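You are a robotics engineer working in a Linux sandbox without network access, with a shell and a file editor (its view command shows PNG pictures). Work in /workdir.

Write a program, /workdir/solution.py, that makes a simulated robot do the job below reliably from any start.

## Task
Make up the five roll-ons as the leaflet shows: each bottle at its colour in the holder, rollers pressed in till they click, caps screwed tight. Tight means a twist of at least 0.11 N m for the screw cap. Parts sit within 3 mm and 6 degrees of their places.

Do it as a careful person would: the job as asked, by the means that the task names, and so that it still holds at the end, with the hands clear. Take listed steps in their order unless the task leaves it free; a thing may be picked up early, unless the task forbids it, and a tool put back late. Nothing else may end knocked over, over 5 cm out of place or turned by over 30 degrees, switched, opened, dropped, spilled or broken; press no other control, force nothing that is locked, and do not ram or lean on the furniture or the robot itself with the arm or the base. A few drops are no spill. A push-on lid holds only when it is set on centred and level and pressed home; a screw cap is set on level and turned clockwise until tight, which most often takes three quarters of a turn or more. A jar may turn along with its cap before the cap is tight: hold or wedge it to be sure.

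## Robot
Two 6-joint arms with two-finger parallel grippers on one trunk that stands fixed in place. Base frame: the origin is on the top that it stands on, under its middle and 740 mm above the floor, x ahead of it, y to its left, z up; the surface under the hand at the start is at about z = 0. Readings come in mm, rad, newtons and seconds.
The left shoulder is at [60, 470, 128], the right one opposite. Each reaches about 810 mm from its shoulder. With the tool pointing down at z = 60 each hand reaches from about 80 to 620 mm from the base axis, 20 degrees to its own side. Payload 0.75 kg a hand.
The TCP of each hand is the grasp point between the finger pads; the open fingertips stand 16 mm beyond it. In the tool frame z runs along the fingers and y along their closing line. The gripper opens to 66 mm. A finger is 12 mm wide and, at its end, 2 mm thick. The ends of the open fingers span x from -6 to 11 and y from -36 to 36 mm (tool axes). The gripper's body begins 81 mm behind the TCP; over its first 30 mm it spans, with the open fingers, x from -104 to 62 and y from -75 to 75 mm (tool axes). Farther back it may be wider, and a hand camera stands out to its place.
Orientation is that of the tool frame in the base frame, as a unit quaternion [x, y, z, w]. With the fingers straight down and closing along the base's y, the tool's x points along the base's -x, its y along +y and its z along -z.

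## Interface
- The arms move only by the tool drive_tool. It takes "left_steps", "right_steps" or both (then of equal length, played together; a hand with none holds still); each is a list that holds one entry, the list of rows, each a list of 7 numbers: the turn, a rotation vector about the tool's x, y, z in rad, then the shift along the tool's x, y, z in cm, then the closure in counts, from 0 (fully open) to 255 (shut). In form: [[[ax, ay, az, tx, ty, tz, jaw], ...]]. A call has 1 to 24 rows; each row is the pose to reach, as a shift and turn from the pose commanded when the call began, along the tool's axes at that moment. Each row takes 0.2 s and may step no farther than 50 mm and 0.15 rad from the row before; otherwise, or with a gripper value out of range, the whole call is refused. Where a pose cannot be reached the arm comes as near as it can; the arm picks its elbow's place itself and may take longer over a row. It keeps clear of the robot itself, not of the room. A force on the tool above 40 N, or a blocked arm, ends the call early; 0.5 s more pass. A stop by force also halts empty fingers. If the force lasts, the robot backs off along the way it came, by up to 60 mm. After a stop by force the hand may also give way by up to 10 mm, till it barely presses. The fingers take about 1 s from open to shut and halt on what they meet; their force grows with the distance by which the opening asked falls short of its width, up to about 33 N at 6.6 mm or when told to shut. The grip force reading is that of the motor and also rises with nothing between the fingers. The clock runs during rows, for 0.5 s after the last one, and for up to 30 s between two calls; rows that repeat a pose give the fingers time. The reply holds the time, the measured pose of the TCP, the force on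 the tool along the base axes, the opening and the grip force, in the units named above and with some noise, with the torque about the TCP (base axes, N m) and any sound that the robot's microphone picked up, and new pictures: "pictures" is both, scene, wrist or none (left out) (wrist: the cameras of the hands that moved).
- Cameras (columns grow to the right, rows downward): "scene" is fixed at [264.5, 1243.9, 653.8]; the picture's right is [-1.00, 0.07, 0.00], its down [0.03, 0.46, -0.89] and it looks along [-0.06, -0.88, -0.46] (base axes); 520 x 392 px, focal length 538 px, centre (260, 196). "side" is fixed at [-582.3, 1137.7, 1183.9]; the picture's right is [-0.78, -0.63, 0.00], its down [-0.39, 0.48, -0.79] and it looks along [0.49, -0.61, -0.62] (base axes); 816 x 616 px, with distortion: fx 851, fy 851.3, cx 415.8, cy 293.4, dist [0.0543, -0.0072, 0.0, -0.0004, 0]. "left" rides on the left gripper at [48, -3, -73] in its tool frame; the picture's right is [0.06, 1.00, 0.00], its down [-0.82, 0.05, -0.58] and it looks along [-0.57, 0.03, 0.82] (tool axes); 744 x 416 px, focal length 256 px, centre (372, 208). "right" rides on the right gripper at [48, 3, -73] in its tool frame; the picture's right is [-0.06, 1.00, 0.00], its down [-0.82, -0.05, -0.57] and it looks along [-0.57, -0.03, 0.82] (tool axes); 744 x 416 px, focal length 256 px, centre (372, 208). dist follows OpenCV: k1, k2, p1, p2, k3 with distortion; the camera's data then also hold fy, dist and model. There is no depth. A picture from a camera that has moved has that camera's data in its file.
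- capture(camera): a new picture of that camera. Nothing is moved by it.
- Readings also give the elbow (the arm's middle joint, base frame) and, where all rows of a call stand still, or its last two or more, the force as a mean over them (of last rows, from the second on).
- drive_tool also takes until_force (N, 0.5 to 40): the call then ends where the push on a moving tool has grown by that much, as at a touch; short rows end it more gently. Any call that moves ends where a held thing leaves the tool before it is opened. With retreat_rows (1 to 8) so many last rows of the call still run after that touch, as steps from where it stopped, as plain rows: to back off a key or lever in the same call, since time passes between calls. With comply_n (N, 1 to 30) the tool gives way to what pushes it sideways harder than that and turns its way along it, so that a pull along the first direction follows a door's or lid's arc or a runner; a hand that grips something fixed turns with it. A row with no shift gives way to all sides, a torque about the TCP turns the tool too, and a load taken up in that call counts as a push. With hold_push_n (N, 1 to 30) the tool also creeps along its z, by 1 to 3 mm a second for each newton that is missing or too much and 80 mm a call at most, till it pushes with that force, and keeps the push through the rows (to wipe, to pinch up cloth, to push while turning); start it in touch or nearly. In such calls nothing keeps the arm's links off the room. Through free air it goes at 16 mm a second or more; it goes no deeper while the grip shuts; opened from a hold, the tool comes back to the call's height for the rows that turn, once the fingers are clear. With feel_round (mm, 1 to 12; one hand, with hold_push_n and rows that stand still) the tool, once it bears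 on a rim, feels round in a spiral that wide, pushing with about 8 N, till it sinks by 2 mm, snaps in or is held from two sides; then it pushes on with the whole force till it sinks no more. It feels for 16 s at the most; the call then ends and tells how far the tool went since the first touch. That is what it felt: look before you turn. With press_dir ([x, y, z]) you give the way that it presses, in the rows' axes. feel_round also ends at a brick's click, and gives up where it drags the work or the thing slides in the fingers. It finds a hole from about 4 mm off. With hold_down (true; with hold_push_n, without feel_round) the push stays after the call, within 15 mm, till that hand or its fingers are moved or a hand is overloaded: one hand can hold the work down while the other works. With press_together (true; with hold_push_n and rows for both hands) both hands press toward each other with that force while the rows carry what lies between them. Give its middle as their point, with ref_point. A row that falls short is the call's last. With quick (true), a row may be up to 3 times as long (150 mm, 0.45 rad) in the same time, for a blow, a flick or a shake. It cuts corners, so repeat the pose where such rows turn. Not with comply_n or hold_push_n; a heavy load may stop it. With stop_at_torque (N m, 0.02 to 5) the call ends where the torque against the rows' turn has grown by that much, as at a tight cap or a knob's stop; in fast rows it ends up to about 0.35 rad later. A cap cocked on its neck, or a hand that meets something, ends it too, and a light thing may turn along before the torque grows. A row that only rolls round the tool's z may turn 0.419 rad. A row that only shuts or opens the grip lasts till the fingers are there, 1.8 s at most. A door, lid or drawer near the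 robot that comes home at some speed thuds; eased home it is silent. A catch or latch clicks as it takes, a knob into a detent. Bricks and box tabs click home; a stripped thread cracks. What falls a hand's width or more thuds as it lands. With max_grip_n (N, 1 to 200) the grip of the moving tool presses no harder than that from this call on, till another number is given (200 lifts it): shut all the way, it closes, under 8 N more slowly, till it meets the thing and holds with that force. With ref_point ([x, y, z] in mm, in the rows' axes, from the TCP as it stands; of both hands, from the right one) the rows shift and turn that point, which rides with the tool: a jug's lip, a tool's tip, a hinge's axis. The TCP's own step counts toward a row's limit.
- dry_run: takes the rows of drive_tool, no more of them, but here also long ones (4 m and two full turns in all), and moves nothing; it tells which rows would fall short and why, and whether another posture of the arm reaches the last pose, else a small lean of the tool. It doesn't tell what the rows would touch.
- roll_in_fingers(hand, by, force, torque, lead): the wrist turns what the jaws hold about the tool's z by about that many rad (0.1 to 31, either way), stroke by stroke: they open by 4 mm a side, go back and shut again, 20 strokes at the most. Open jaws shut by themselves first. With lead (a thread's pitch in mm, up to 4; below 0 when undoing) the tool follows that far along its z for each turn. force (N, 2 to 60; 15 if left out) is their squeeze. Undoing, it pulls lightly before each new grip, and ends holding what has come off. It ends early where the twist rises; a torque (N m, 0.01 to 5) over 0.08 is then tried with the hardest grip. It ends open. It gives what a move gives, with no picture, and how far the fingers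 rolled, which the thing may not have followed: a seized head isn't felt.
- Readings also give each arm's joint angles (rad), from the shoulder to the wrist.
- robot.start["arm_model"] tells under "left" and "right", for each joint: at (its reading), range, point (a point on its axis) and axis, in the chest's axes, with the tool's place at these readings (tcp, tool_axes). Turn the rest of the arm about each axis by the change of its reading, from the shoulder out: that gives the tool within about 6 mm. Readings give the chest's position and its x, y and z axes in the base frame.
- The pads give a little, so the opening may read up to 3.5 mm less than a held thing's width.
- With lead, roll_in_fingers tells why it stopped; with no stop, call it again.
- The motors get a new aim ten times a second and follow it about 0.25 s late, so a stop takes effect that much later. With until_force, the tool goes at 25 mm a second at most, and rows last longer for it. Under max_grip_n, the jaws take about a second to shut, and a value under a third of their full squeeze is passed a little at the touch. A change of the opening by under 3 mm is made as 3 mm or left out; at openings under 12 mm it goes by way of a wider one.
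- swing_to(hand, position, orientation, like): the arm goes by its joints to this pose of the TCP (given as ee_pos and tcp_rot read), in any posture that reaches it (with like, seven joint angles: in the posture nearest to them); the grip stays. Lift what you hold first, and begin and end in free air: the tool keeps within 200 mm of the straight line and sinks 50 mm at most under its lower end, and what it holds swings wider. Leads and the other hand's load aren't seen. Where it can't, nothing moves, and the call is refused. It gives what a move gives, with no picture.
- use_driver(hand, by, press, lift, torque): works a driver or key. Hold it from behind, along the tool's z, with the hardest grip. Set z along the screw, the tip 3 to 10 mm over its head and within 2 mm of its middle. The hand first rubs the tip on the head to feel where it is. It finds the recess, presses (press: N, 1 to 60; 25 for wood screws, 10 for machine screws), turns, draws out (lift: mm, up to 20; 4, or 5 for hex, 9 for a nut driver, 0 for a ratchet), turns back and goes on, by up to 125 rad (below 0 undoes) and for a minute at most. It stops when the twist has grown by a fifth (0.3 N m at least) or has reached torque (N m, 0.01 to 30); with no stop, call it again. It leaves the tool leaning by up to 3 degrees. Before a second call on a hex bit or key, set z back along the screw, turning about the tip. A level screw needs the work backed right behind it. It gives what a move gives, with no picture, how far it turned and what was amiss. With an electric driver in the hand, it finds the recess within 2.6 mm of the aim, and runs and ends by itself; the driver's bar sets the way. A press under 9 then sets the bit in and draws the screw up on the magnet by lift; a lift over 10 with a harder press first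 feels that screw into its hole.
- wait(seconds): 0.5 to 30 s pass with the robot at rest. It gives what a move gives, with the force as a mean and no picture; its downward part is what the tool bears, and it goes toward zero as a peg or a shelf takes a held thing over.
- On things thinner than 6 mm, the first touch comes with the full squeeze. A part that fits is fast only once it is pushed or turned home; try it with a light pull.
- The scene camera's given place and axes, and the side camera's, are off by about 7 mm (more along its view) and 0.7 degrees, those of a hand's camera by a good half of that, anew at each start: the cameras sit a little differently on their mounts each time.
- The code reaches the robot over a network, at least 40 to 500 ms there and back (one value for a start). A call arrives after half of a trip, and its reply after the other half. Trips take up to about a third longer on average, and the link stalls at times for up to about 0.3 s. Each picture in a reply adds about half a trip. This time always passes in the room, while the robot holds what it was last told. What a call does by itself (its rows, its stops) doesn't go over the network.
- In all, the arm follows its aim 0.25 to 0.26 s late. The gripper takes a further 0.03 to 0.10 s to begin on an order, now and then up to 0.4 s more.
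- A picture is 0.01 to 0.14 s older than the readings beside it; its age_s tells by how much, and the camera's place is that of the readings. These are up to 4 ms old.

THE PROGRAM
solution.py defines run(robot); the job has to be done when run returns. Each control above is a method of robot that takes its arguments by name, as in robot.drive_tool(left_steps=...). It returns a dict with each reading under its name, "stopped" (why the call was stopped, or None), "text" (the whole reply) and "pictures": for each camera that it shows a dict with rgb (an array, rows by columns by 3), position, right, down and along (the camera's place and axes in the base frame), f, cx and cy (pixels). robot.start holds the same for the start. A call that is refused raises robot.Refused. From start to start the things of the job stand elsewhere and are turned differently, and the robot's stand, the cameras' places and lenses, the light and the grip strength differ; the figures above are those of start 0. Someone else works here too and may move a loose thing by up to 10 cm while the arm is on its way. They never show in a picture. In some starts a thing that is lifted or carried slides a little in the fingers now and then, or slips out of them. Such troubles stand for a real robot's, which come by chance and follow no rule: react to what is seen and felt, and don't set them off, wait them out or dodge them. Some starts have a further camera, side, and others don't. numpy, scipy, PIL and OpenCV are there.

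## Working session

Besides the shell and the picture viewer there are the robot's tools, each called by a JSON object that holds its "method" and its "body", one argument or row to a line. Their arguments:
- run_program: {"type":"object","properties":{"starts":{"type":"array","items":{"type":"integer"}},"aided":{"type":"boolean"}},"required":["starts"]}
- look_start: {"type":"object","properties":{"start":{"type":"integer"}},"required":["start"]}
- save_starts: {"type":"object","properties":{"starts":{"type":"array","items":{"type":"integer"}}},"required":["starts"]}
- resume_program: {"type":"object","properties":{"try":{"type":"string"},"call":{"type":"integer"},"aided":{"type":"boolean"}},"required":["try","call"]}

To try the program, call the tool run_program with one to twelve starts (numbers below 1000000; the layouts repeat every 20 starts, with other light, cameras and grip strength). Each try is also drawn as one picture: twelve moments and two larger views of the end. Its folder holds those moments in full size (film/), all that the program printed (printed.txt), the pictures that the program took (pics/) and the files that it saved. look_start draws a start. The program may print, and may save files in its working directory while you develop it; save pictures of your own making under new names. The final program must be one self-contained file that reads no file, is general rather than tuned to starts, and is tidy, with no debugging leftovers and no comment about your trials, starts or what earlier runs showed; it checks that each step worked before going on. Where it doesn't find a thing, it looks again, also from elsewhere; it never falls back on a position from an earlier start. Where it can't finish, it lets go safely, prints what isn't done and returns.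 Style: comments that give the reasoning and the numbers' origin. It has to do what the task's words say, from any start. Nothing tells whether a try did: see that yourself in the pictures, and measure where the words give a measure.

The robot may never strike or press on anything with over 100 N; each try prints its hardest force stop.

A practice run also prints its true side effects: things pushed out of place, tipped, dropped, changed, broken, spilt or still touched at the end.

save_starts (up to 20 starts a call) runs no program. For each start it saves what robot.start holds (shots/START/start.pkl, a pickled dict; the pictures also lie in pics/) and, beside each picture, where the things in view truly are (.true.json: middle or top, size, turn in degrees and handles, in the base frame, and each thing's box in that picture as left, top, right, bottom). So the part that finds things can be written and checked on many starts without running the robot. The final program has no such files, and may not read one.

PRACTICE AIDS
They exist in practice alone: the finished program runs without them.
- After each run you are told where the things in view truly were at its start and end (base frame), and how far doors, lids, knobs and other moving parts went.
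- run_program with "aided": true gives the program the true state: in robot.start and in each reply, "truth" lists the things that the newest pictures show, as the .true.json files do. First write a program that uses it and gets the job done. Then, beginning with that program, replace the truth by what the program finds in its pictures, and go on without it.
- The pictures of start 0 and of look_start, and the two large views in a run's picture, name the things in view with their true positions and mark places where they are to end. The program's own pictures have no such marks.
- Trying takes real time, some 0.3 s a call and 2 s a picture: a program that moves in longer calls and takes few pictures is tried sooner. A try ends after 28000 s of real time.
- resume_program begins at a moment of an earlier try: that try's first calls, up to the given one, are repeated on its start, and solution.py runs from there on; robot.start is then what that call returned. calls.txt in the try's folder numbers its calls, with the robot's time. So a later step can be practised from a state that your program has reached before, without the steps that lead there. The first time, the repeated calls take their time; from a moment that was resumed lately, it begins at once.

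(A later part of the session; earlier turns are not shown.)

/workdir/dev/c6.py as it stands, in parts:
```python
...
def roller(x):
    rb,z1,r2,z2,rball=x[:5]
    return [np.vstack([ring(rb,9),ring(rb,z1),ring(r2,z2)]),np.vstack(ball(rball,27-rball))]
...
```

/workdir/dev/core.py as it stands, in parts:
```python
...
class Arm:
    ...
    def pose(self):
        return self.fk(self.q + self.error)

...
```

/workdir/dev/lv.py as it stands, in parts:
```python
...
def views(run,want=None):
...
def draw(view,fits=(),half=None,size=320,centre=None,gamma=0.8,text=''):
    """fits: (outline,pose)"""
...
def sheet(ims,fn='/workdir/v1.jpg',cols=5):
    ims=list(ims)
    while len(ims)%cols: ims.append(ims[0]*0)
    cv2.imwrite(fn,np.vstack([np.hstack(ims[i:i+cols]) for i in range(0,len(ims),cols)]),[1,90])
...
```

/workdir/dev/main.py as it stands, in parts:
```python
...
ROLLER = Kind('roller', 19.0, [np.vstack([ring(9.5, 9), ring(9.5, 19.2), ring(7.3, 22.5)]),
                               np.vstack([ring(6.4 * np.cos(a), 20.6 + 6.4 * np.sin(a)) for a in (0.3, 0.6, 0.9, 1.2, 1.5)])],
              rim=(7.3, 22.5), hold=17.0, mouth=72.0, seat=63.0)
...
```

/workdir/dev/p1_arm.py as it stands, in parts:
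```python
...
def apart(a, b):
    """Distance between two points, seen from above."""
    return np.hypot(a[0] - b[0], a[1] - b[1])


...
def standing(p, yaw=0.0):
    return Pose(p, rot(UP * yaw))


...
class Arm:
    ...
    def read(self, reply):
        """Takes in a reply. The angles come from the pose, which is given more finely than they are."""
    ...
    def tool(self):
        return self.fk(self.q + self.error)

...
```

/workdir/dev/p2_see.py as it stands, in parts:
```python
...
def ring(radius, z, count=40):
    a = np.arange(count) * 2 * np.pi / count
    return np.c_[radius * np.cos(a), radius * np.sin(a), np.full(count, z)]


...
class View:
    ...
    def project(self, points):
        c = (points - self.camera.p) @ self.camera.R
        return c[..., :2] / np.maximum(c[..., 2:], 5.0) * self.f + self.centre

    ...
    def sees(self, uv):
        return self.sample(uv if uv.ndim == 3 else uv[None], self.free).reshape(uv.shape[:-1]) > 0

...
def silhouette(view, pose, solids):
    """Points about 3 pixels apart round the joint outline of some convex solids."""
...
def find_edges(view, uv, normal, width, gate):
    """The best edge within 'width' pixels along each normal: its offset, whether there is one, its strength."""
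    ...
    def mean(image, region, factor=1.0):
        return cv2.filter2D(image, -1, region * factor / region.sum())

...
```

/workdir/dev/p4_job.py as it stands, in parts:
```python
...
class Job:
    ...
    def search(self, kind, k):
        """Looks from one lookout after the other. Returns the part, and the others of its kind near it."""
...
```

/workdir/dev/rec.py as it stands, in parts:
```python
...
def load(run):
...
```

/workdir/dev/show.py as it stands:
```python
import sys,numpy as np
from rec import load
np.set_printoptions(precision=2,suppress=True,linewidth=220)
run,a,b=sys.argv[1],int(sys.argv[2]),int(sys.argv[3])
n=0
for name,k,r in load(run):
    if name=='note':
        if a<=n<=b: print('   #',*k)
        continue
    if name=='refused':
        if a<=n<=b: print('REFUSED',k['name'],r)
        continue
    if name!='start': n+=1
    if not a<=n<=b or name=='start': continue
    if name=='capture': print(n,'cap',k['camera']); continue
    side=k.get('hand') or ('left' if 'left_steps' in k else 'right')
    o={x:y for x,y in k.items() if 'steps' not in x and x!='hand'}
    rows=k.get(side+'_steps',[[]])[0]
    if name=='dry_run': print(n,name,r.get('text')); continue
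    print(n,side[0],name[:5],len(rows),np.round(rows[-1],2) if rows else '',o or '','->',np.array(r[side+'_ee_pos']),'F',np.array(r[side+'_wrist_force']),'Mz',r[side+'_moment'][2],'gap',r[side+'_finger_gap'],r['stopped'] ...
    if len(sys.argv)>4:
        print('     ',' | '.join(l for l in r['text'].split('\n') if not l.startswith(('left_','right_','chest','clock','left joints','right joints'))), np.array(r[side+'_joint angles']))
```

```bash
cd /workdir; pkill -f mon.txt; pkill -f 'seq 1 400'; paste - - - - < /tmp/mon.txt | awk 'NR%8==1'; tail -qn1 runs/026*/trace.txt; du -sh runs/026*
```

```text
15:09:46	0.03 0.01 0.00 3/130 4017	ls: cannot access '/workdir/runs/026*': No such file or directory	0
6	686	15:17:47	0.05 0.08 0.03 2/158 4133
6	1597	15:25:47	0.11 0.06 0.01 1/152 4200
6	2224	15:33:47	0.13 0.11 0.05 1/147 4268
6	2653	15:41:47	0.00 0.02 0.01 2/146 4325
6	2992	15:49:47	0.10 0.10 0.03 1/142 4395
6	3224	15:57:47	0.00 0.05 0.03 2/132 4463
real 2508 cpu 26
real 745 cpu 14
real 2244 cpu 25
real 1117 cpu 20
real 2805 cpu 26
real 3031 cpu 32
135M	runs/026_start21
92M	runs/026_start22
176M	runs/026_start23
133M	runs/026_start24
163M	runs/026_start25
182M	runs/026_start28
```

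```bash
cd /workdir; cat > dev/tr.py <<'E'
"""tr.py RUN a b : trace lines by call number;  tr.py RUN : troubles"""
import sys,glob,re
for d in sorted(glob.glob(f'/workdir/runs/{sys.argv[1]}*')):
    L=open(d+'/trace.txt').read().split('\n')
    if len(sys.argv)==2:
        print(d.split('/')[-1],L[-2]); cur=''; last=None
        for l in L:
            if re.match(r' *\d+ +add\(',l): cur=l.strip()
            if '!!' in l:
                key=(l[:4],l[l.index('Trouble') if 'Trouble' in l else 0:])
                if key!=last: print('   ',cur,'|',l.strip()[:150])
                last=key
    else:
        a,b=int(sys.argv[2]),int(sys.argv[3])
        for l in L:
            if l[:4].strip().isdigit() and a<=int(l[:4])<=b and not re.search(r'grip_for|-> None$|search ->|!! add',l): print(l.replace("'stop_at_torque', 'hold_push_n', 'press_dir'","T").replace("'hold_push_n', 'press_dir'","P")[:int(sys.argv[4]) if len(sys.argv)>4 else 190])
E
python dev/tr.py 026; grep -h "snap\|thud\|crack\|heard" runs/026*/trace.txt | grep -o "\[\('[a-z ,;]*',\? \?\)*\] q5" | sort | uniq -c
```

```text
026_start21 real 2508 cpu 26
    162 add(bottle,4) | 194   !! lower Trouble('the bottle does not go in')
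026_start22 real 745 cpu 14
    285 add(roller,2) | 312   !! take Trouble('the roller is no longer there')
    314 add(roller,2) | 342    !! bare_place Trouble('there is no bare place for the roller')
    359 add(roller,2) | 376    !! bare_place Trouble('there is no bare place for the roller')
026_start23 real 2244 cpu 25
    179 add(bottle,3) | 201    !! bare_place Trouble('there is no bare place for the bottle')
026_start24 real 1117 cpu 20
    242 add(roller,1) | 300  !! add Trouble('the roller did not click')
    530 add(roller,4) | 564   !! search Trouble('no roller was found')
    566 add(roller,4) | 598   !! search Trouble('no roller was found')
    600 add(roller,4) | 632   !! search Trouble('no roller was found')
026_start25 real 2805 cpu 26
    413 add(roller,3) | 425   !! take Trouble('the roller is no longer there')
    716 add(cap,2) | 746   !! take Trouble('the cap is no longer there')
026_start28 real 3031 cpu 32
    252 add(roller,1) | 322  !! add Trouble('the roller did not click')
    401 add(roller,2) | 433   !! take Trouble('the roller is no longer there')
    477 add(roller,3) | 493   !! take Trouble('the roller is no longer there')
    549 add(roller,4) | 621   !! lower Trouble('the roller does not go in')
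    696 add(cap,0) | 712   !! offer Trouble('the red place is not where it was')
     30 ['snap'] q5
```

```bash
cd /workdir; python dev/tr.py 026_start21 175 200; echo; python dev/tr.py 026_start24 268 312; echo;  python dev/tr.py 026_start28 295 335
```

```text
 175   close_on(L,bottle,<268.7 426.0 4.3 y13 s0.73 n147>) -> gap 30.8 held <4.6 0.0 48.5 y180>
 175  offer(L,4,-2.90)
 179   see_held(L) -> <137.2 107.5 125.7 y-167> held<4.4 -0.1 48.5 y-180 s0.77 n121>
 179   see_base(bottle,4,<137.3 107.2 8.0 y-166>) -> <136.6 107.8 7.5 y-166>
 182   see_held(L) -> <136.3 106.7 52.6 y-166> held<4.5 0.0 48.6 y-180 s0.80 n126>
 182   see_base(bottle,4,<136.6 107.8 7.5 y-166>) -> <136.6 108.2 7.4 y-166>
 187   see_held(L) -> <136.6 108.1 34.6 y-167> held<4.5 0.0 48.5 y-180 s0.73 n116>
 187  offer -> [<136.6 108.2 7.4 y-166> -2.90]
 188      ~ ['until_force'] <139.0 103.9 80.3 y13> F[-0.1  0.4  0.5] gap30.8 stopped in row 5 (left hand): the force on the tool changed by as much as was asked; the comman  q5 -1.68
 189      ~ ['until_force'] <139.3 103.4 80.2 y14> F[-0.3  0.2  0.6] gap30.8 stopped in row 5 (left hand): the force on the tool changed by as much as was asked; the comman  q5 -1.68
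 190   press(L,12) -> <140.4 102.6 79.9 y14> F[1.6 0.6 6.5] gap30.8  
 191      ~ ['until_force'] <139.5 102.8 80.0 y14> F[ 1.  -0.7  2.7] gap30.8 stopped in row 4 (left hand): the force on the tool changed by as much as was asked; the comman  q5 -1.68
 192   press(L,12) -> <140.1 101.3 79.7 y14> F[-0.1  3.1  8.5] gap30.8  
 193      ~ ['until_force'] <140.1 101.0 79.8 y14> F[ 0.2 -1.8  2. ] gap30.8 stopped in row 5 (left hand): the force on the tool changed by as much as was asked; the comman  q5 -1.68
 194   press(L,12) -> <140.0 99.8 79.4 y13> F[ 1.6 -0.6 12.2] gap30.8  
 194   !! lower Trouble('the bottle does not go in')
 194 clear_hands()
 194  set_down(L,L,0.00)
 198    see_held(L) -> <223.7 21.3 128.8 y90> held<4.5 0.0 49.1 y180 s0.72 n113>
 198   bare_place(L,L,0.00) -> <270.0 30.0 0.0 y90>

 270   spot(roller) -> [<328.3 -16.3 1.5 y-0 s0.83 n69>]
 275   close_on(L,roller,<327.9 -16.1 -0.5 y-0 s0.65 n62>) -> gap 17.5 held <0.3 0.0 25.9 y180>
 275  offer(L,1,-1.31)
 279   see_held(L) -> <354.4 86.5 149.6 y-75> held<-0.6 -0.1 25.6 y180 s0.72 n47>
 279   see_base(roller,1,<353.6 86.3 8.0 y-165>) -> <354.3 86.8 7.9 y-164 s0.83 n67>
 281   see_held(L) -> <354.5 87.7 107.2 y-75> held<-0.4 -0.1 25.7 y180 s0.74 n48>
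 281   see_base(roller,1,<354.3 86.8 7.9 y-164 s0.83 n67>) -> <354.2 86.1 7.3 y-164 s0.88 n67>
 288   see_held(L) -> <353.8 86.8 71.3 y-75> held<0.0 0.0 36.3 y180 s0.68 n45>
 288   see_base(roller,1,<354.2 86.1 7.3 y-164 s0.88 n67>) -> <353.5 87.1 7.1 y-165 s0.58 n30>
 294   see_held(L) -> <353.1 86.7 85.9 y-75> held<-0.1 -0.2 33.1 y180 s0.52 n35>
 294   see_base(roller,1,<353.5 87.1 7.1 y-165 s0.58 n30>) -> <354.1 85.7 7.0 y-165 s0.84 n43>
 296   see_held(L) -> <353.6 85.8 83.1 y-75> held<-0.0 -0.3 33.1 y180 s0.58 n38>
 296   see_base(roller,1,<354.1 85.7 7.0 y-165 s0.84 n43>) -> <353.8 85.7 6.8 y-165 s0.90 n46>
 296  offer -> [<353.8 85.7 6.8 y-165 s0.90 n46> -1.31]
 297  lower(L,<353.8 85.7 6.8 y-165 s0.90 n46>,-1.31,64.50) -> foot [-0.7  3.2 65.6] <355.3 83.0 105.4 y105> F[ 0.7 -2.4  8.1] gap17.5  
 298  press(L,16) -> <356.4 80.8 105.2 y105> F[-0.1 -1.  17. ] gap17.5  
 299  press(L,23) -> <356.4 80.0 105.0 y105> F[-2.9  2.9 24.2] gap17.5  
 300  press(L,30) -> <356.0 80.8 98.7 y105> F[-4.3  5.4 30.9] gap17.5  
 300 clear_hands()
 300  set_down(L,L,0.00)
 304    see_held(L) -> <238.5 7.7 137.1 y90> held<0.2 -0.1 40.0 y180 s0.61 n43>
 304   bare_place(L,L,0.00) -> <285.0 -15.0 0.0 y90>
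 307   see_held(L) -> <286.9 -17.6 28.3 y90> held<0.2 -0.1 39.9 y180 s0.46 n31>
 309   let_go(L) -> <284.7 -14.8 32.2 y-90> F[0.2 0.9 1.7] gap32.5  
 310  set_down -> <285.0 -14.7 0.0 y90>
 312 add(roller,1)
 312  search(roller,1)

 295   see_held(L) -> <158.4 31.0 152.0 y153> held<1.5 -0.1 25.8 y-180 s0.75 n46>
 295   see_base(roller,1,<160.0 29.2 8.0 y49>) -> <159.2 28.8 7.3 y48 s0.92 n68>
 297   see_held(L) -> <159.1 27.8 102.0 y153 t1> held<1.0 -0.3 26.5 y180 s0.71 n45>
 297   see_base(roller,1,<159.2 28.8 7.3 y48 s0.92 n68>) -> <159.1 29.3 6.8 y48 s0.92 n72>
 304   see_held(L) -> <160.1 28.9 83.7 y154> held<1.4 -0.1 26.7 y-180 s0.64 n38>
 304   see_base(roller,1,<159.1 29.3 6.8 y48 s0.92 n72>) -> <159.0 29.3 7.0 y48 s0.98 n45>
 311   see_held(L) -> <160.3 28.8 82.8 y154> held<1.5 -0.1 26.2 y-180 s0.66 n39>
 311   see_base(roller,1,<159.0 29.3 7.0 y48 s0.98 n45>) -> <159.2 29.1 7.4 y47 s1.00 n45>
 318   see_held(L) -> <158.8 29.8 82.5 y154> held<1.5 -0.1 26.2 y-180 s0.71 n41>
 318   see_base(roller,1,<159.2 29.1 7.4 y47 s1.00 n45>) -> <159.0 29.1 7.6 y48 s0.98 n48>
 318  offer -> [<159.0 29.1 7.6 y48 s0.98 n48> 2.68]
 319  lower(L,<159.0 29.1 7.6 y48 s0.98 n48>,2.68,64.50) -> foot [ 0.2 -1.2 66.3] <161.3 27.9 100.1 y-26> F[-0.7  0.2  0.9] gap17.5  
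 320  press(L,16) -> <161.6 27.8 96.9 y-26> F[-0.1  3.6 18.1] gap17.5  
 321  press(L,23) -> <161.7 27.7 96.9 y-26> F[-0.6  6.5 25.1] gap17.5  
 322  press(L,30) -> <162.0 27.4 96.8 y-26> F[-0.3  8.7 31. ] gap17.5  
 322 clear_hands()
 322  set_down(L,L,0.00)
 326    see_held(L) -> <240.9 22.7 151.8 y90> held<1.6 0.0 25.3 y180 s0.69 n41>
 326   bare_place(L,L,0.00) -> <300.0 15.0 0.0 y90>
 329   see_held(L) -> <300.0 11.8 26.3 y89> held<1.4 -0.1 26.3 y180 s0.59 n37>
 332   let_go(L) -> <299.5 16.4 24.9 y-90> F[-1.7  0.8  0.5] gap32.5  
 333  set_down -> <299.9 14.9 0.0 y90>
 335 add(roller,1)
 335  search(roller,1)
```

```bash
cd /workdir/dev; python - <<'E'
from lv import *
ims=[]
for run,ns in (('026_start21',[174,182,187]),('026_start24',[281,288,294,296,304,307]),('026_start28',[318])):
    V=views(run,ns)
    for n,v in V.items():
        f=[(v.kind.edges,v.tool*v.held)] if v.kind else []
        ims.append(draw(v,f,half=110 if run[-2:]=='21' else 60,centre=(372,235 if run[-2:]=='21' else 190),size=360,text=run[-2:]+' %d'%n))
        print(run,n,[(t['name'][:8],t['centre'],t['tilt']) for t in v.truth if t['centre'][2]>(50 if run[-2:]=='21' else 60) or 'purple' in t['name'] and run[-2:]=='21'])
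sheet(ims,cols=5)
E
```

```text
026_start21 174 [('purple s', [263.0, 427.0, 40.0], 0)]
026_start21 182 [('purple s', [134.0, 107.0, 89.0], 0)]
026_start21 187 [('purple s', [135.0, 109.0, 71.0], 0)]
026_start24 281 [('ball rol', [354.0, 87.0, 121.0], 0), ('ball rol', [409.0, 101.0, 84.0], 0)]
026_start24 288 [('ball rol', [353.0, 86.0, 96.0], 1), ('ball rol', [409.0, 101.0, 84.0], 0)]
026_start24 294 [('ball rol', [353.0, 86.0, 107.0], 1), ('ball rol', [409.0, 101.0, 84.0], 0)]
026_start24 296 [('ball rol', [354.0, 85.0, 104.0], 1), ('ball rol', [409.0, 101.0, 84.0], 0)]
026_start24 304 [('ball rol', [238.0, 6.0, 169.0], 17), ('ball rol', [409.0, 101.0, 84.0], 0)]
026_start24 307 [('ball rol', [409.0, 101.0, 84.0], 0)]
026_start28 318 [('ball rol', [120.0, -17.0, 84.0], 0), ('ball rol', [159.0, 27.0, 98.0], 0)]
```

View /workdir/v1.jpg

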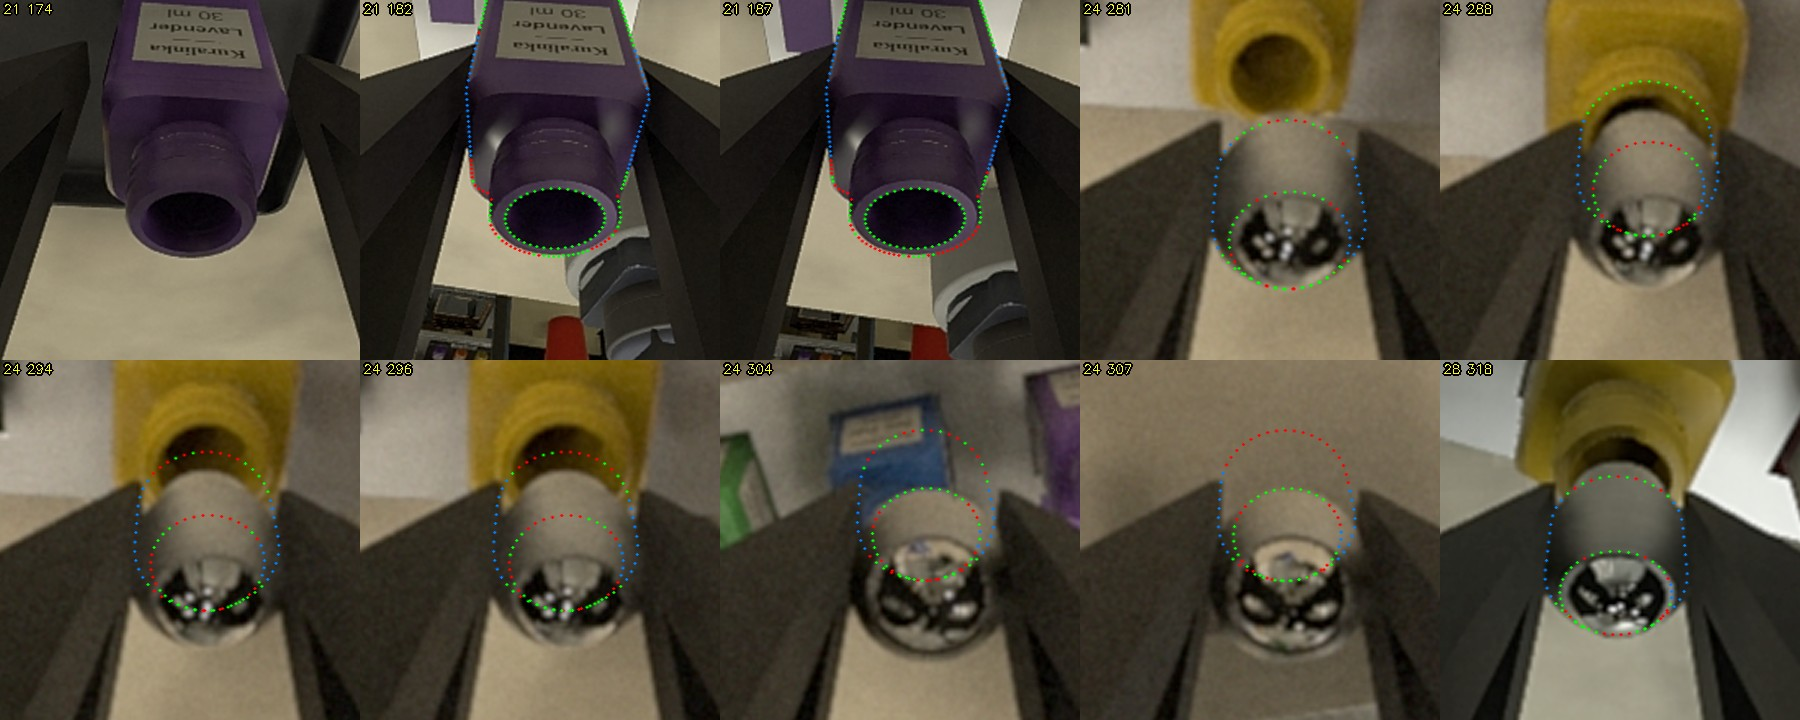

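```bash
cd /workdir/dev; python show.py 026_start21 182 191 v | grep -v "#\|^      *\[" | cut -c1-330;  python show.py 026_start28 317 322 | grep -v "#\|^      *\[" | cut -c1-250; python - <<'E'
from lv import *
ims=[]
for run,ns in (('026_start24',[274,279,281]),('026_start28',[295,318]),('026_start23',None),('026_start21',None)):
    V=views(run,ns)
    L=[v for v in V.values() if ns or v.kind is ROLLER]
    if not ns: L=L[1:8:5]+(L[-1:] if run[-1]=='1' else [])
    for v in L:
        c=v.project((v.tool*v.held)([0,0,19])) if v.kind else (372,190)
        ims.append(draw(v,[],half=42,centre=c,size=360,text=run[-2:]+' %d'%v.n))
sheet(ims,cols=5)
E
```

```text
182 cap left
183 l drive 2 [  0.02  -0.01   0.01   0.39  -0.09   2.26 255.  ]  -> [138.8 117.   83.3] F [-1.1 -1.1  1.3] Mz 0.01 gap 30.8  
184 l drive 1 [ -0.01   0.01   0.01  -0.26   0.35  -0.23 255.  ]  -> [139.1 118.   81. ] F [-1.3  4.5 -0.4] Mz -0.03 gap 30.8  
185 l drive 1 [ -0.02   0.     0.01  -0.23   0.24  -0.68 255.  ]  -> [137.9 116.3  81.2] F [ 0.8 -0.6 -3.3] Mz -0.03 gap 30.8  
186 l drive 1 [ -0.     0.    -0.    -0.01   0.07  -0.28 255.  ]  -> [138.3 115.4  83.1] F [ 0.3  0.6 -4.1] Mz 0.01 gap 30.8  
187 cap left
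188 l drive 8 [  0.02  -0.    -0.01   0.46  -0.34   3.73 255.  ] {'until_force': 12} -> [139.1 110.7  80. ] F [-0.1  0.4  0.5] Mz 0.02 gap 30.8 stopped in row 5 (left hand): the force on the tool changed by as much as was asked; the commanded pose now lies on the row's line, as far along as the tool got 
      stopped in row 5 (left hand): the force on the tool changed by as much as was asked; the commanded pose now lies on the row's line, as far along as the tool got [ 1.28  0.15  0.    1.9   0.15  1.11 -1.68]
189 l drive 7 [  0.02  -0.    -0.01   0.64  -0.47   2.54 255.  ] {'until_force': 12} -> [139.4 110.2  79.8] F [-0.3  0.2  0.6] Mz 0.01 gap 30.8 stopped in row 5 (left hand): the force on the tool changed by as much as was asked; the commanded pose now lies on the row's line, as far along as the tool got 
      stopped in row 5 (left hand): the force on the tool changed by as much as was asked; the commanded pose now lies on the row's line, as far along as the tool got [ 1.28  0.14  0.    1.91  0.16  1.1  -1.68]
190 l drive 12 [  0.   0.   0.   0.   0.   0. 255.] {'hold_push_n': 12, 'press_dir': [0.13361983568135488, -0.03306735018467143, 0.9904808377067432], 'feel_round': 4} -> [140.5 109.4  79.4] F [1.6 0.6 6.5] Mz 0.06 gap 30.8  
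      the left tool went since the first touch: [0.2, 1.3, -0.2] [ 1.28  0.13  0.    1.92  0.16  1.07 -1.68]
191 l drive 7 [  0.07   0.     0.01   0.1   -1.11   2.84 255.  ] {'until_force': 12} -> [139.6 109.7  79.4] F [ 1.  -0.7  2.7] Mz -0.03 gap 30.8 stopped in row 4 (left hand): the force on the tool changed by as much as was asked; the commanded pose now lies on the row's line, as far along as the tool got 
      stopped in row 4 (left hand): the force on the tool changed by as much as was asked; the commanded pose now lies on the row's line, as far along as the tool got [ 1.28  0.13  0.    1.93  0.15  1.06 -1.68]
317 l drive 1 [ -0.     0.01   0.     0.2    0.08  -0.34 255.  ]  -> [156.8  26.4 107. ] F [-0.6 -1.7 -2.3] Mz 0.07 gap 17.5  
318 cap left
319 l drive 4 [  0.01  -0.02  -0.     0.07  -0.21   2.26 255.  ] {'until_force': 12} -> [157.9  25.4  98.4] F [-0.7  0.2  0.9] Mz 0.04 gap 17.5  
320 l drive 12 [  0.   0.   0.   0.   0.   0. 255.] {'hold_push_n': 16, 'press_dir': [0.11293184464816952, -0.00507331920650265, 0.9935897845170262]} -> [158.2  25.4  95.2] F [-0.1  3.6 18.1] Mz 0.06 gap 17.5  
321 l drive 12 [  0.   0.   0.   0.   0.   0. 255.] {'hold_push_n': 23, 'press_dir': [0.1052864709250213, -0.013705145400070156, 0.9943474885721377]} -> [158.4  25.3  95.2] F [-0.6  6.5 25.1] Mz 0.04 gap 17.5  
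322 l drive 12 [  0.   0.   0.   0.   0.   0. 255.] {'hold_push_n': 30, 'press_dir': [0.10026743442856752, -0.018753974193155894, 0.9947837604449902]} -> [158.7  25.   95.2] F [-0.3  8.7 31. ] Mz -0.01 gap 17.5  
```

View /workdir/v1.jpg

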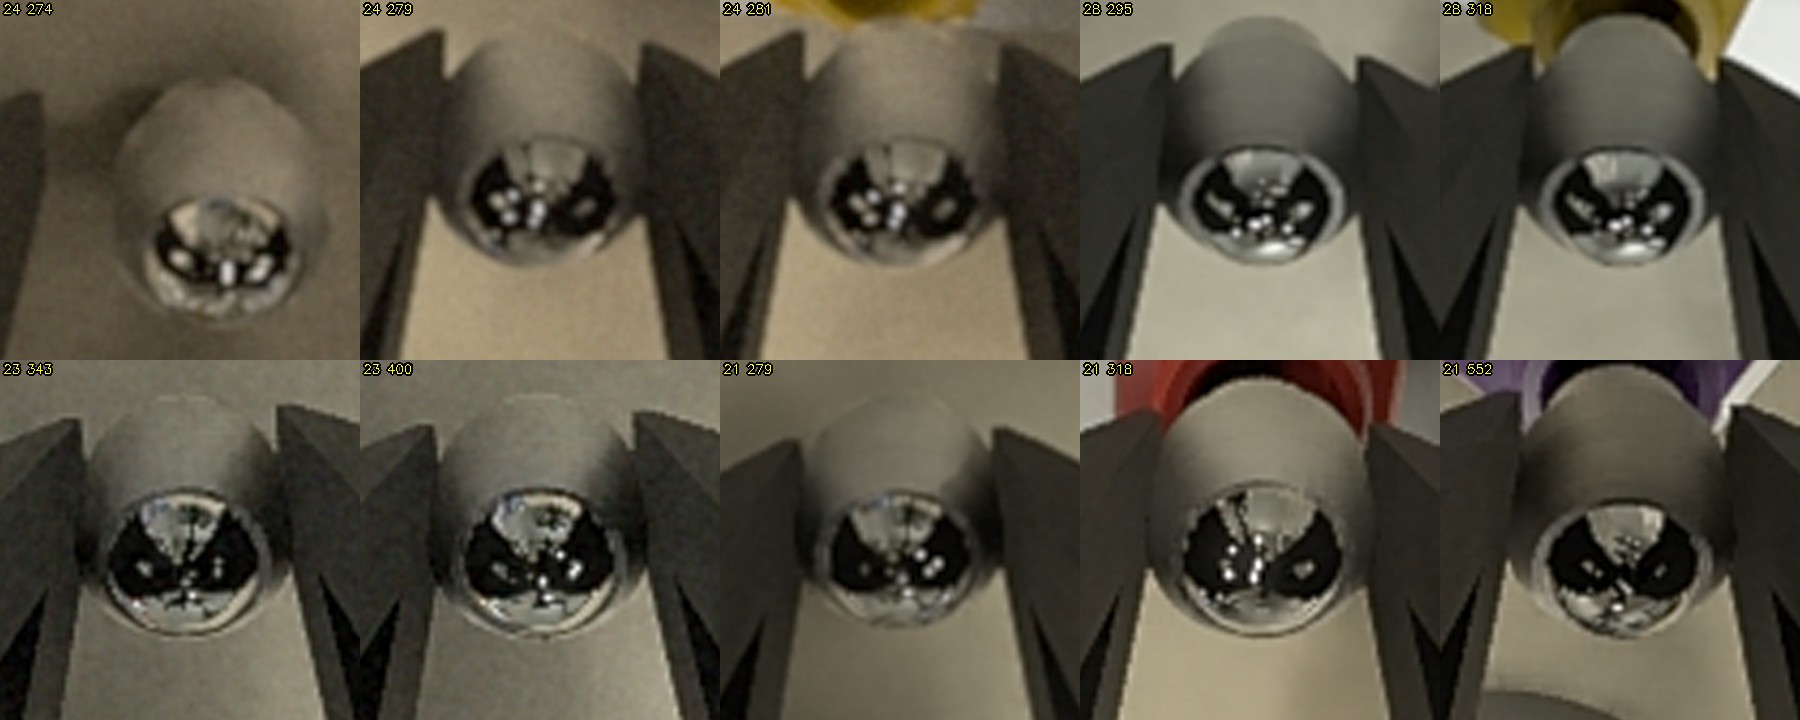

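```bash
cd /workdir/dev; cat > u1.py <<'E'
"""true slide of held parts"""
from lv import *
import sys,pickle
H=[]
for run in sorted(glob.glob(f'/workdir/runs/{sys.argv[1]}*')):
    run=run.split('/')[-1]; V=views(run); prev=None; line=[]
    for n,v in V.items():
        if not v.kind:
            if line and (np.ptp([l[1] for l in line])>3.5 or np.ptp([l[2] for l in line])>2.5 or abs(line[0][1]-kind.hold-10)>5): print(run,kind.name,' '.join('%d:%.0f/%.0f'%l for l in line))
            line=[]; continue
        kind=v.kind; P=v.tool*v.held
        T=[t for t in v.truth if kind.name in t['name'] and 'holder' not in t['name']]
        T=[t for t in T if apart(t['centre'],P.p)<20 and abs(t['foot_top_z'][0]-P.p[2])<30]
        if T:
            t=min(T,key=lambda t:abs(t['foot_top_z'][0]-P.p[2])); line.append((n,v.tool.p[2]-t['foot_top_z'][0],v.tool.p[2]-P.p[2]))
E
python u1.py 026; python tr.py 026_start28 590 625 | grep -v see_base | cut -c1-150
```

```text
026_start21 roller 486:28/31 489:28/28 491:28/29
026_start21 cap 600:26/27 603:27/27 606:27/27 650:30/30
026_start21 cap 802:25/25 804:25/25 809:24/25 850:30/31
026_start23 bottle 41:67/69 43:69/70 50:68/70 52:68/69 54:68/70 61:67/69 67:68/69
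026_start23 bottle 147:27/47 149:50/47 156:45/47 163:46/47 170:45/47 172:46/47
026_start23 bottle 194:66/68 196:67/67 198:66/68 201:63/65 204:66/68 207:67/68
026_start23 roller 466:27/27 469:28/28 476:27/30 479:27/29 486:28/30
026_start23 roller 513:27/30 515:28/31 522:27/28 527:28/27
026_start23 roller 551:29/29 554:29/29 561:29/32 568:29/32 574:29/32
026_start23 cap 619:28/29 621:30/29 623:29/29 668:30/25
026_start24 roller 196:28/27 199:27/30
026_start24 roller 279:25/26 281:26/26 288:26/36 294:25/33 296:25/33 304:24/40 307:24/40
026_start24 roller 327:29/28 330:28/32
026_start24 roller 358:26/25 360:25/26 362:26/30 366:25/30
026_start24 roller 391:28/28 394:28/32
026_start24 roller 416:30/31 418:30/29 425:30/28 427:30/29
026_start24 roller 481:25/26 484:26/27 491:26/29 498:27/30 505:27/29 512:27/30 519:27/29
026_start25 cap 566:27/27 568:28/27 570:28/27 614:29/43
026_start25 cap 657:26/27 659:27/27 666:27/27 668:27/27 709:28/24
026_start25 cap 792:30/30 794:30/30 801:30/30 804:29/30 842:30/26
026_start25 cap 888:30/30 890:31/30 897:30/30 940:29/43
026_start28 cap 909:24/25 912:24/25 919:24/25 926:24/25 928:24/25 1029:28/28
026_start28 cap 1169:27/28 1171:28/28 1176:26/28 1219:30/28
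 594   spot(roller) -> [<284.3 13.0 0.8 y0 s0.71 n56>]
 604   close_on(L,roller,<284.6 12.7 -1.2 y-0 s0.68 n63>) -> gap 17.5 held <1.8 0.0 27.0 y180>
 604  offer(L,4,-0.72)
 607   see_held(L) -> <274.5 158.8 152.7 y-41> held<1.7 0.1 24.4 y-180 s0.79 n48>
 609   see_held(L) -> <275.1 156.7 105.3 y-42> held<1.6 -0.1 25.2 y-180 s0.73 n47>
 614   see_held(L) -> <275.9 158.7 82.2 y-42> held<1.3 -0.1 25.5 y-180 s0.72 n46>
 614  offer -> [<275.5 158.9 7.5 y47 s0.87 n43> -0.72]
 615      ~ ['until_force'] <279.5 155.0 105.9 y139> F[ 0.1 -0.9  3.9] gap17.5 stopped in row 4 (left hand): the force on the tool changed by as much 
 617   press(L,12) -> <279.8 155.2 105.8 y138> F[-0.8 -1.3  9.2] gap17.5  
 619   press(L,12) -> <278.3 155.7 105.5 y138> F[-1.2  0.3 10.3] gap17.5  
 621   press(L,12) -> <279.9 153.2 105.2 y142> F[0.  2.9 8.7] gap17.3  
 621   !! lower Trouble('the roller does not go in')
 621 clear_hands()
 621  set_down(L,L,0.00)
 625    see_held(L) -> <218.2 16.5 151.8 y134> held<1.8 -0.0 24.1 y-180 s0.73 n45>
```

```bash
cd /workdir/dev; cat > u2.py <<'E'
"""collect close roller views -> rv.pkl"""
from lv import *
import pickle,sys
out=[]
for run in sorted(glob.glob('/workdir/runs/026*')):
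    run=run.split('/')[-1]; V=views(run); ns=sorted(V)
    for i,n in enumerate(ns):
        v=V[n]; nxt=V[ns[i+1]] if i+1<len(ns) else None
        if v.kind is ROLLER: v.role='held'
        elif not v.kind and nxt and nxt.kind is ROLLER: v.role='open'
        else: continue
        v.kindname=v.kind and v.kind.name; v.kind=None
        v.image=None; out.append(v)
pickle.dump(out,open('rv.pkl','wb')); print(len(out))
E
python u2.py; grep -h "close_on(.,roller" ../runs/026*/trace.txt | head -3; cat > u3.py <<'E'
from lv import *
import pickle,re
R=pickle.load(open('rv.pkl','rb'))
T={}
for v in R:
    v.image=cv2.GaussianBlur(np.float32(v.rgb),(0,0),0.7)
    if v.run not in T:
        T[v.run]=[(int(l[:4]),np.array(re.search(r'roller,<(\S+) (\S+) (\S+)',l).groups(),float),np.array(re.search(r'held <(\S+) (\S+) (\S+)',l).groups(),float)) for l in open(f'/workdir/runs/{v.run}/trace.txt') if re.search(r'close_on\(.,roller.*held',l)]
    if v.role=='open': v.guess=standing([t for t in T[v.run] if t[0]>v.n][0][1])
    else: v.gripped=[t for t in T[v.run] if t[0]<v.n][-1][2]
if __name__=='__main__':
    O=[v for v in R if v.role=='open']; print(len(O))
    sheet([draw(v,[],half=42,centre=v.project(v.guess([0,0,17])),size=300,text=v.run[-2:]+' %d'%v.n,gamma=.7) for v in O[::4][:18]],cols=6)
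E
python u3.py
```

```text
236
 273   close_on(R,roller,<270.7 -215.0 12.2 y0 s0.78 n74>) -> gap 17.5 held <0.6 0.0 28.1 y180>
 294   close_on(L,roller,<221.0 -0.9 -1.9 y-0 s0.68 n67>) -> gap 17.5 held <0.6 0.0 29.1 y-180>
 337   close_on(R,roller,<280.0 -262.3 12.1 y0 s0.82 n79>) -> gap 17.5 held <-0.1 0.0 26.7 y180>
51
```

View /workdir/v1.jpg

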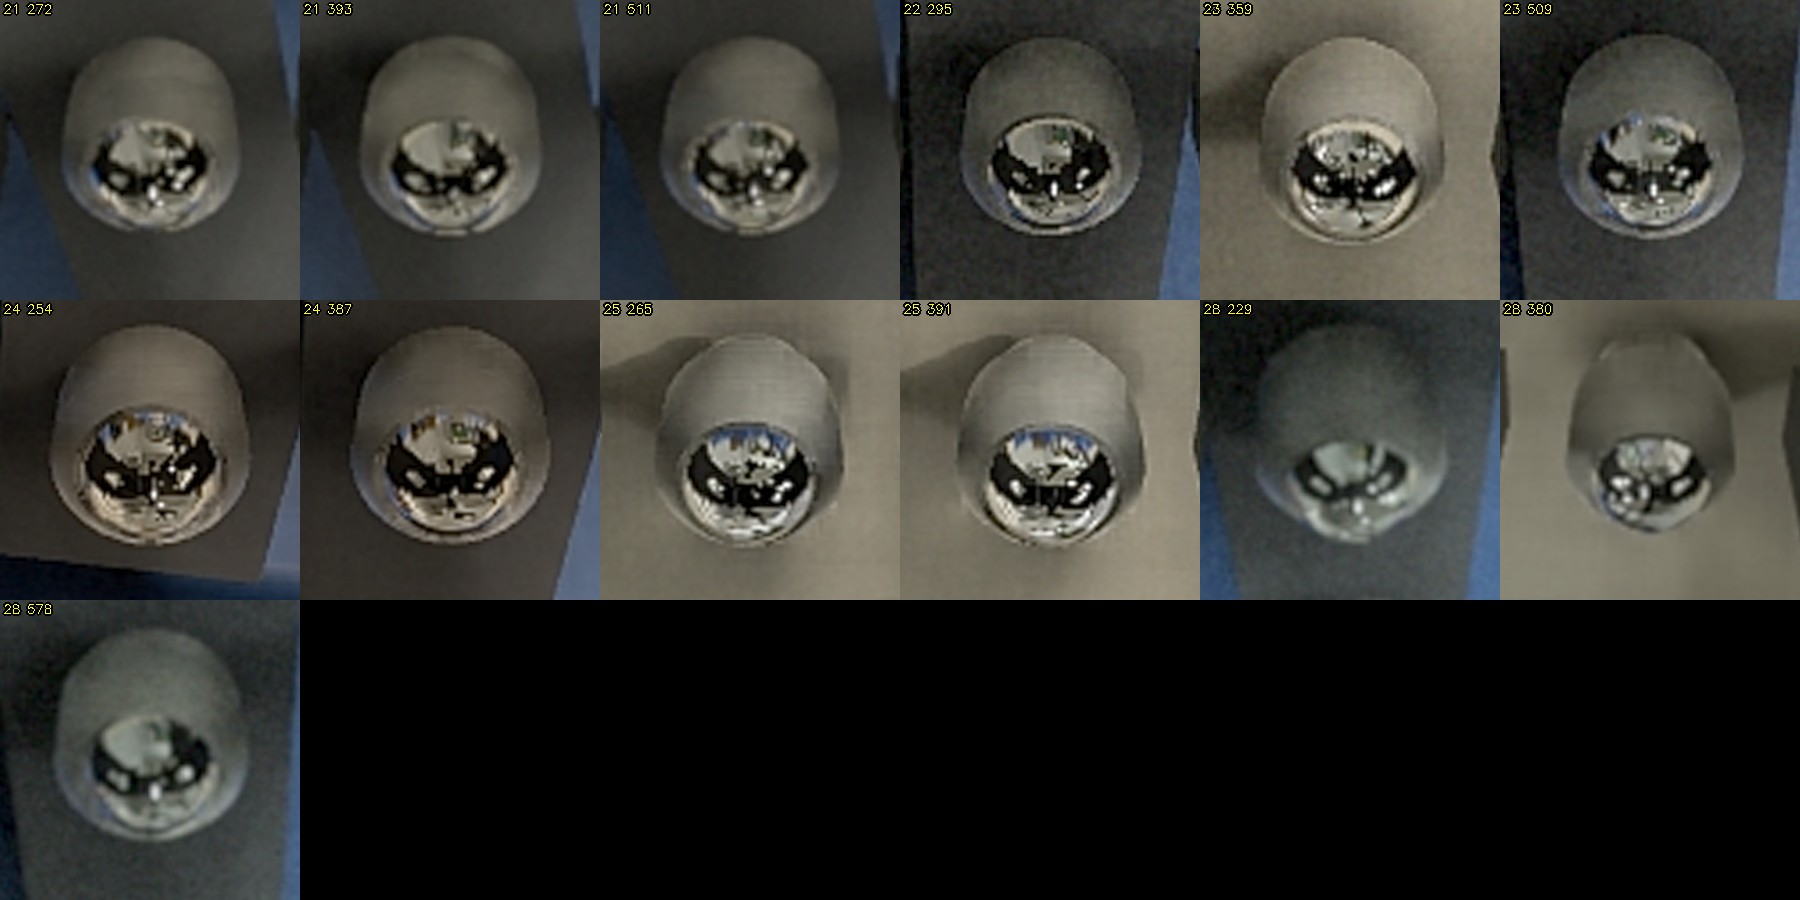

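```bash
cd /workdir/dev; cat > u4.py <<'E'
import os; os.environ['OMP_NUM_THREADS']='1'; os.environ['OPENBLAS_NUM_THREADS']='1'
from u3 import *
cv2.setNumThreads(1)
from multiprocessing import Pool
names='rs0 rs1 za zb rm zm rr zr rb zo'.split()
x0=np.array([7,7.5,9,19.2,8.6,21,7.3,22.5,6.4,22.5])
def model(x,stem):
    rs0,rs1,za,zb,rm,zm,rr,zr,rb,zo=x
    zc=27-rb; a0=np.arcsin(np.clip((zo-zc)/rb,-.9,.9))
    ball=np.vstack([ring(rb*np.cos(a),zc+rb*np.sin(a)) for a in np.linspace(a0,1.5,6)])
    S=[np.vstack([ring(9.5,za),ring(9.5,zb),ring(rm,zm),ring(rr,zr)]),ball]+([np.vstack([ring(rs0,0),ring(rs1,za)])] if stem else [])
    return lambda view,pose:[(*silhouette(view,pose,S),any_edge,0.),(*silhouette(view,pose,[ball]),any_edge,0.)]
O=[v for v in R if v.role=='open']
def cost(view,o,pose):
    c=[]
    for P,N,g,b in o(view,pose):
        uv=view.project(pose(P)); sh,ok,st=find_edges(view,uv,N,2,g); c.append(np.where(ok,np.minimum(sh**2,1.5),1.5)[view.sees(uv)])
    return np.concatenate(c).mean()
def one(a):
    i,x=a; v=O[i]; o=model(x,v.guess.p[2]<6); p=fit(v,o,v.guess,[3,3,3,.003,.003,.001],(3,2,2)); return cost(v,o,p),p.p[2]-(11 if v.guess.p[2]>6 else 0),p.support
if __name__=='__main__':
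    pool=Pool(2); np.set_printoptions(precision=2)
    f=lambda x:np.mean(pool.map(one,[(i,x) for i in range(len(O))]),axis=0)
    x=x0.copy(); best=f(x); print(best)
    for step in(.8,.5,.5,.3,.3,.15,.15):
        for j in range(len(x)):
            for sgn in(1,-1):
                moved=False
                while True:
                    y=x.copy(); y[j]+=sgn*step; c=f(y)
                    if c[0]<best[0]-2e-4: x,best,moved=y,c,True
                    else: break
                if moved: break
        print(step,dict(zip(names,x.round(2).tolist())),best,flush=True)
    pickle.dump(x,open('shape.pkl','wb'))
    ims=[]
    for v in O[::4][:12]:
        o=model(x,v.guess.p[2]<6); p=fit(v,o,v.guess,[3,3,3,.003,.003,.001],(3,2,2))
        ims.append(draw(v,[(o,p)],half=42,size=300,text='%s %d\n%.1f s%.2f'%(v.run[-2:],v.n,p.p[2],p.support),gamma=.7))
    sheet(ims,cols=6)
E
time python u4.py
```

```text
[ 0.46 -0.7   0.78]
0.8 {'rs0': 7.8, 'rs1': 7.5, 'za': 10.6, 'zb': 20.0, 'rm': 8.6, 'zm': 21.0, 'rr': 7.3, 'zr': 23.3, 'rb': 6.4, 'zo': 22.5} [ 0.38 -0.65  0.82]
0.5 {'rs0': 7.3, 'rs1': 7.5, 'za': 10.1, 'zb': 20.0, 'rm': 8.6, 'zm': 21.0, 'rr': 7.3, 'zr': 23.3, 'rb': 6.4, 'zo': 22.5} [ 0.37 -0.85  0.82]
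0.5 {'rs0': 7.3, 'rs1': 7.0, 'za': 10.1, 'zb': 20.5, 'rm': 8.6, 'zm': 21.0, 'rr': 7.3, 'zr': 23.3, 'rb': 6.4, 'zo': 22.5} [ 0.37 -1.32  0.82]
0.3 {'rs0': 7.3, 'rs1': 7.0, 'za': 10.1, 'zb': 20.2, 'rm': 8.6, 'zm': 21.0, 'rr': 7.3, 'zr': 23.3, 'rb': 6.4, 'zo': 22.5} [ 0.37 -1.04  0.82]
0.3 {'rs0': 7.6, 'rs1': 6.7, 'za': 10.1, 'zb': 20.2, 'rm': 8.6, 'zm': 21.0, 'rr': 7.3, 'zr': 23.3, 'rb': 6.4, 'zo': 22.5} [ 0.37 -1.05  0.82]
0.15 {'rs0': 7.6, 'rs1': 6.7, 'za': 10.1, 'zb': 20.2, 'rm': 8.6, 'zm': 21.0, 'rr': 7.3, 'zr': 23.3, 'rb': 6.25, 'zo': 22.35} [ 0.36 -1.03  0.83]
0.15 {'rs0': 7.6, 'rs1': 6.7, 'za': 10.1, 'zb': 20.2, 'rm': 8.6, 'zm': 21.0, 'rr': 7.3, 'zr': 23.3, 'rb': 6.25, 'zo': 22.35} [ 0.36 -1.03  0.83]
real	0m34.227s
user	1m0.231s
sys	0m1.045s
```

View /workdir/v1.jpg

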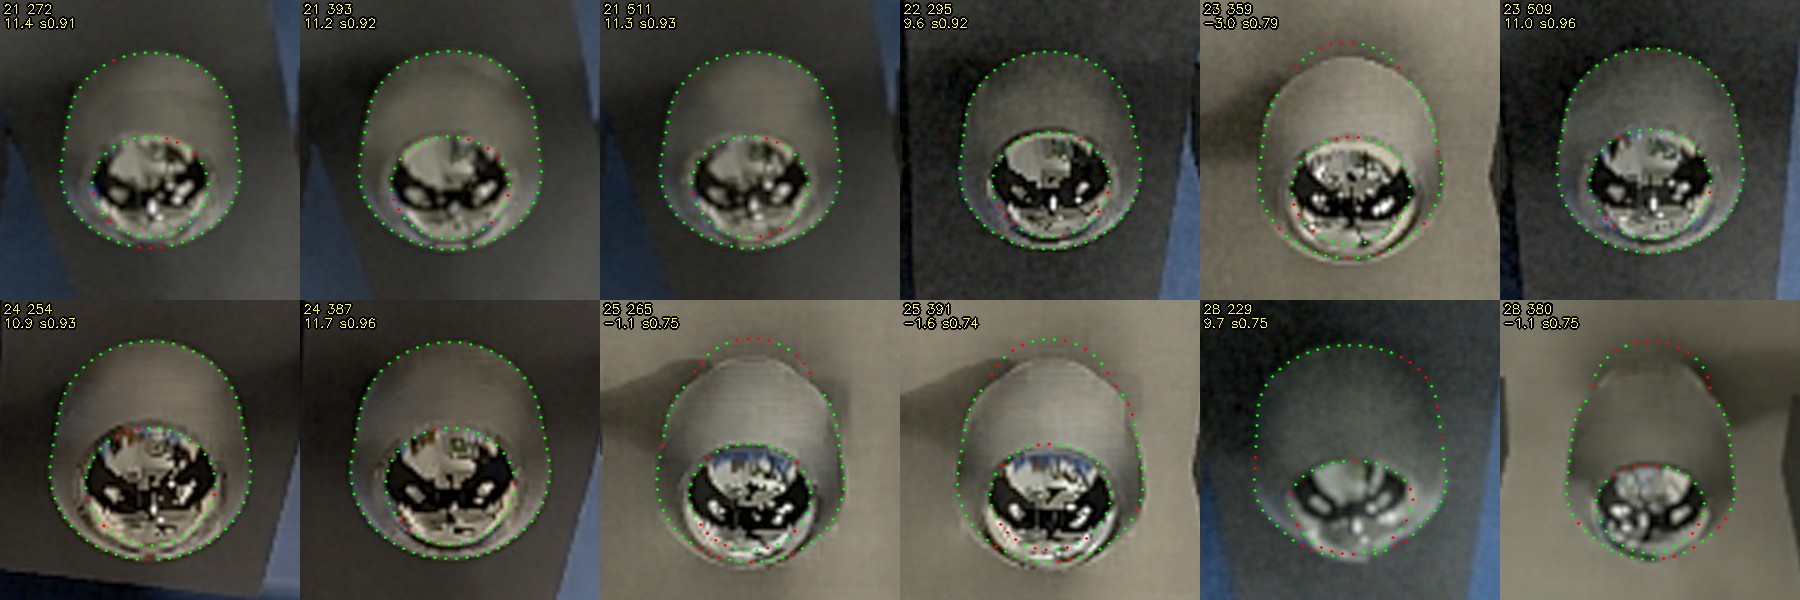

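```bash
cd /workdir/dev; python - <<'E'
s=open('u4.py').read()
s=s.replace("x0=np.array([7,7.5,9,19.2,8.6,21,7.3,22.5,6.4,22.5])","import sys\nx0=np.array([float(sys.argv[1]),float(sys.argv[2]),10,20.2,8.6,21.5,7.3,23.3,6.3,22.5])")
s=s.replace("np.vstack([ring(rs0,0),ring(rs1,za)])","np.vstack([ring(rs0,rs1),ring(rs0,za)])").replace("for step in(.8,.5,.5,.3,.3,.15,.15)","for step in(.4,.4,.3,.2,.15,.1)")
open('u4.py','w').write(s)
E
python u4.py 7.5 3.5 | tail -1;  python u4.py 6 0 | tail -1; python u4.py 6.7 1.5 | tail -1
```

```text
0.1 {'rs0': 6.8, 'rs1': 3.5, 'za': 10.7, 'zb': 20.35, 'rm': 8.2, 'zm': 21.5, 'rr': 7.15, 'zr': 23.3, 'rb': 6.3, 'zo': 22.5} [ 0.33 -0.88  0.86]
0.1 {'rs0': 5.2, 'rs1': 0.25, 'za': 10.6, 'zb': 20.2, 'rm': 8.6, 'zm': 21.5, 'rr': 7.2, 'zr': 23.3, 'rb': 6.3, 'zo': 22.5} [ 0.33 -0.77  0.86]
0.1 {'rs0': 5.9, 'rs1': 1.5, 'za': 10.7, 'zb': 20.2, 'rm': 8.6, 'zm': 21.5, 'rr': 6.7, 'zr': 23.8, 'rb': 6.3, 'zo': 22.5} [ 0.33 -0.72  0.86]
```

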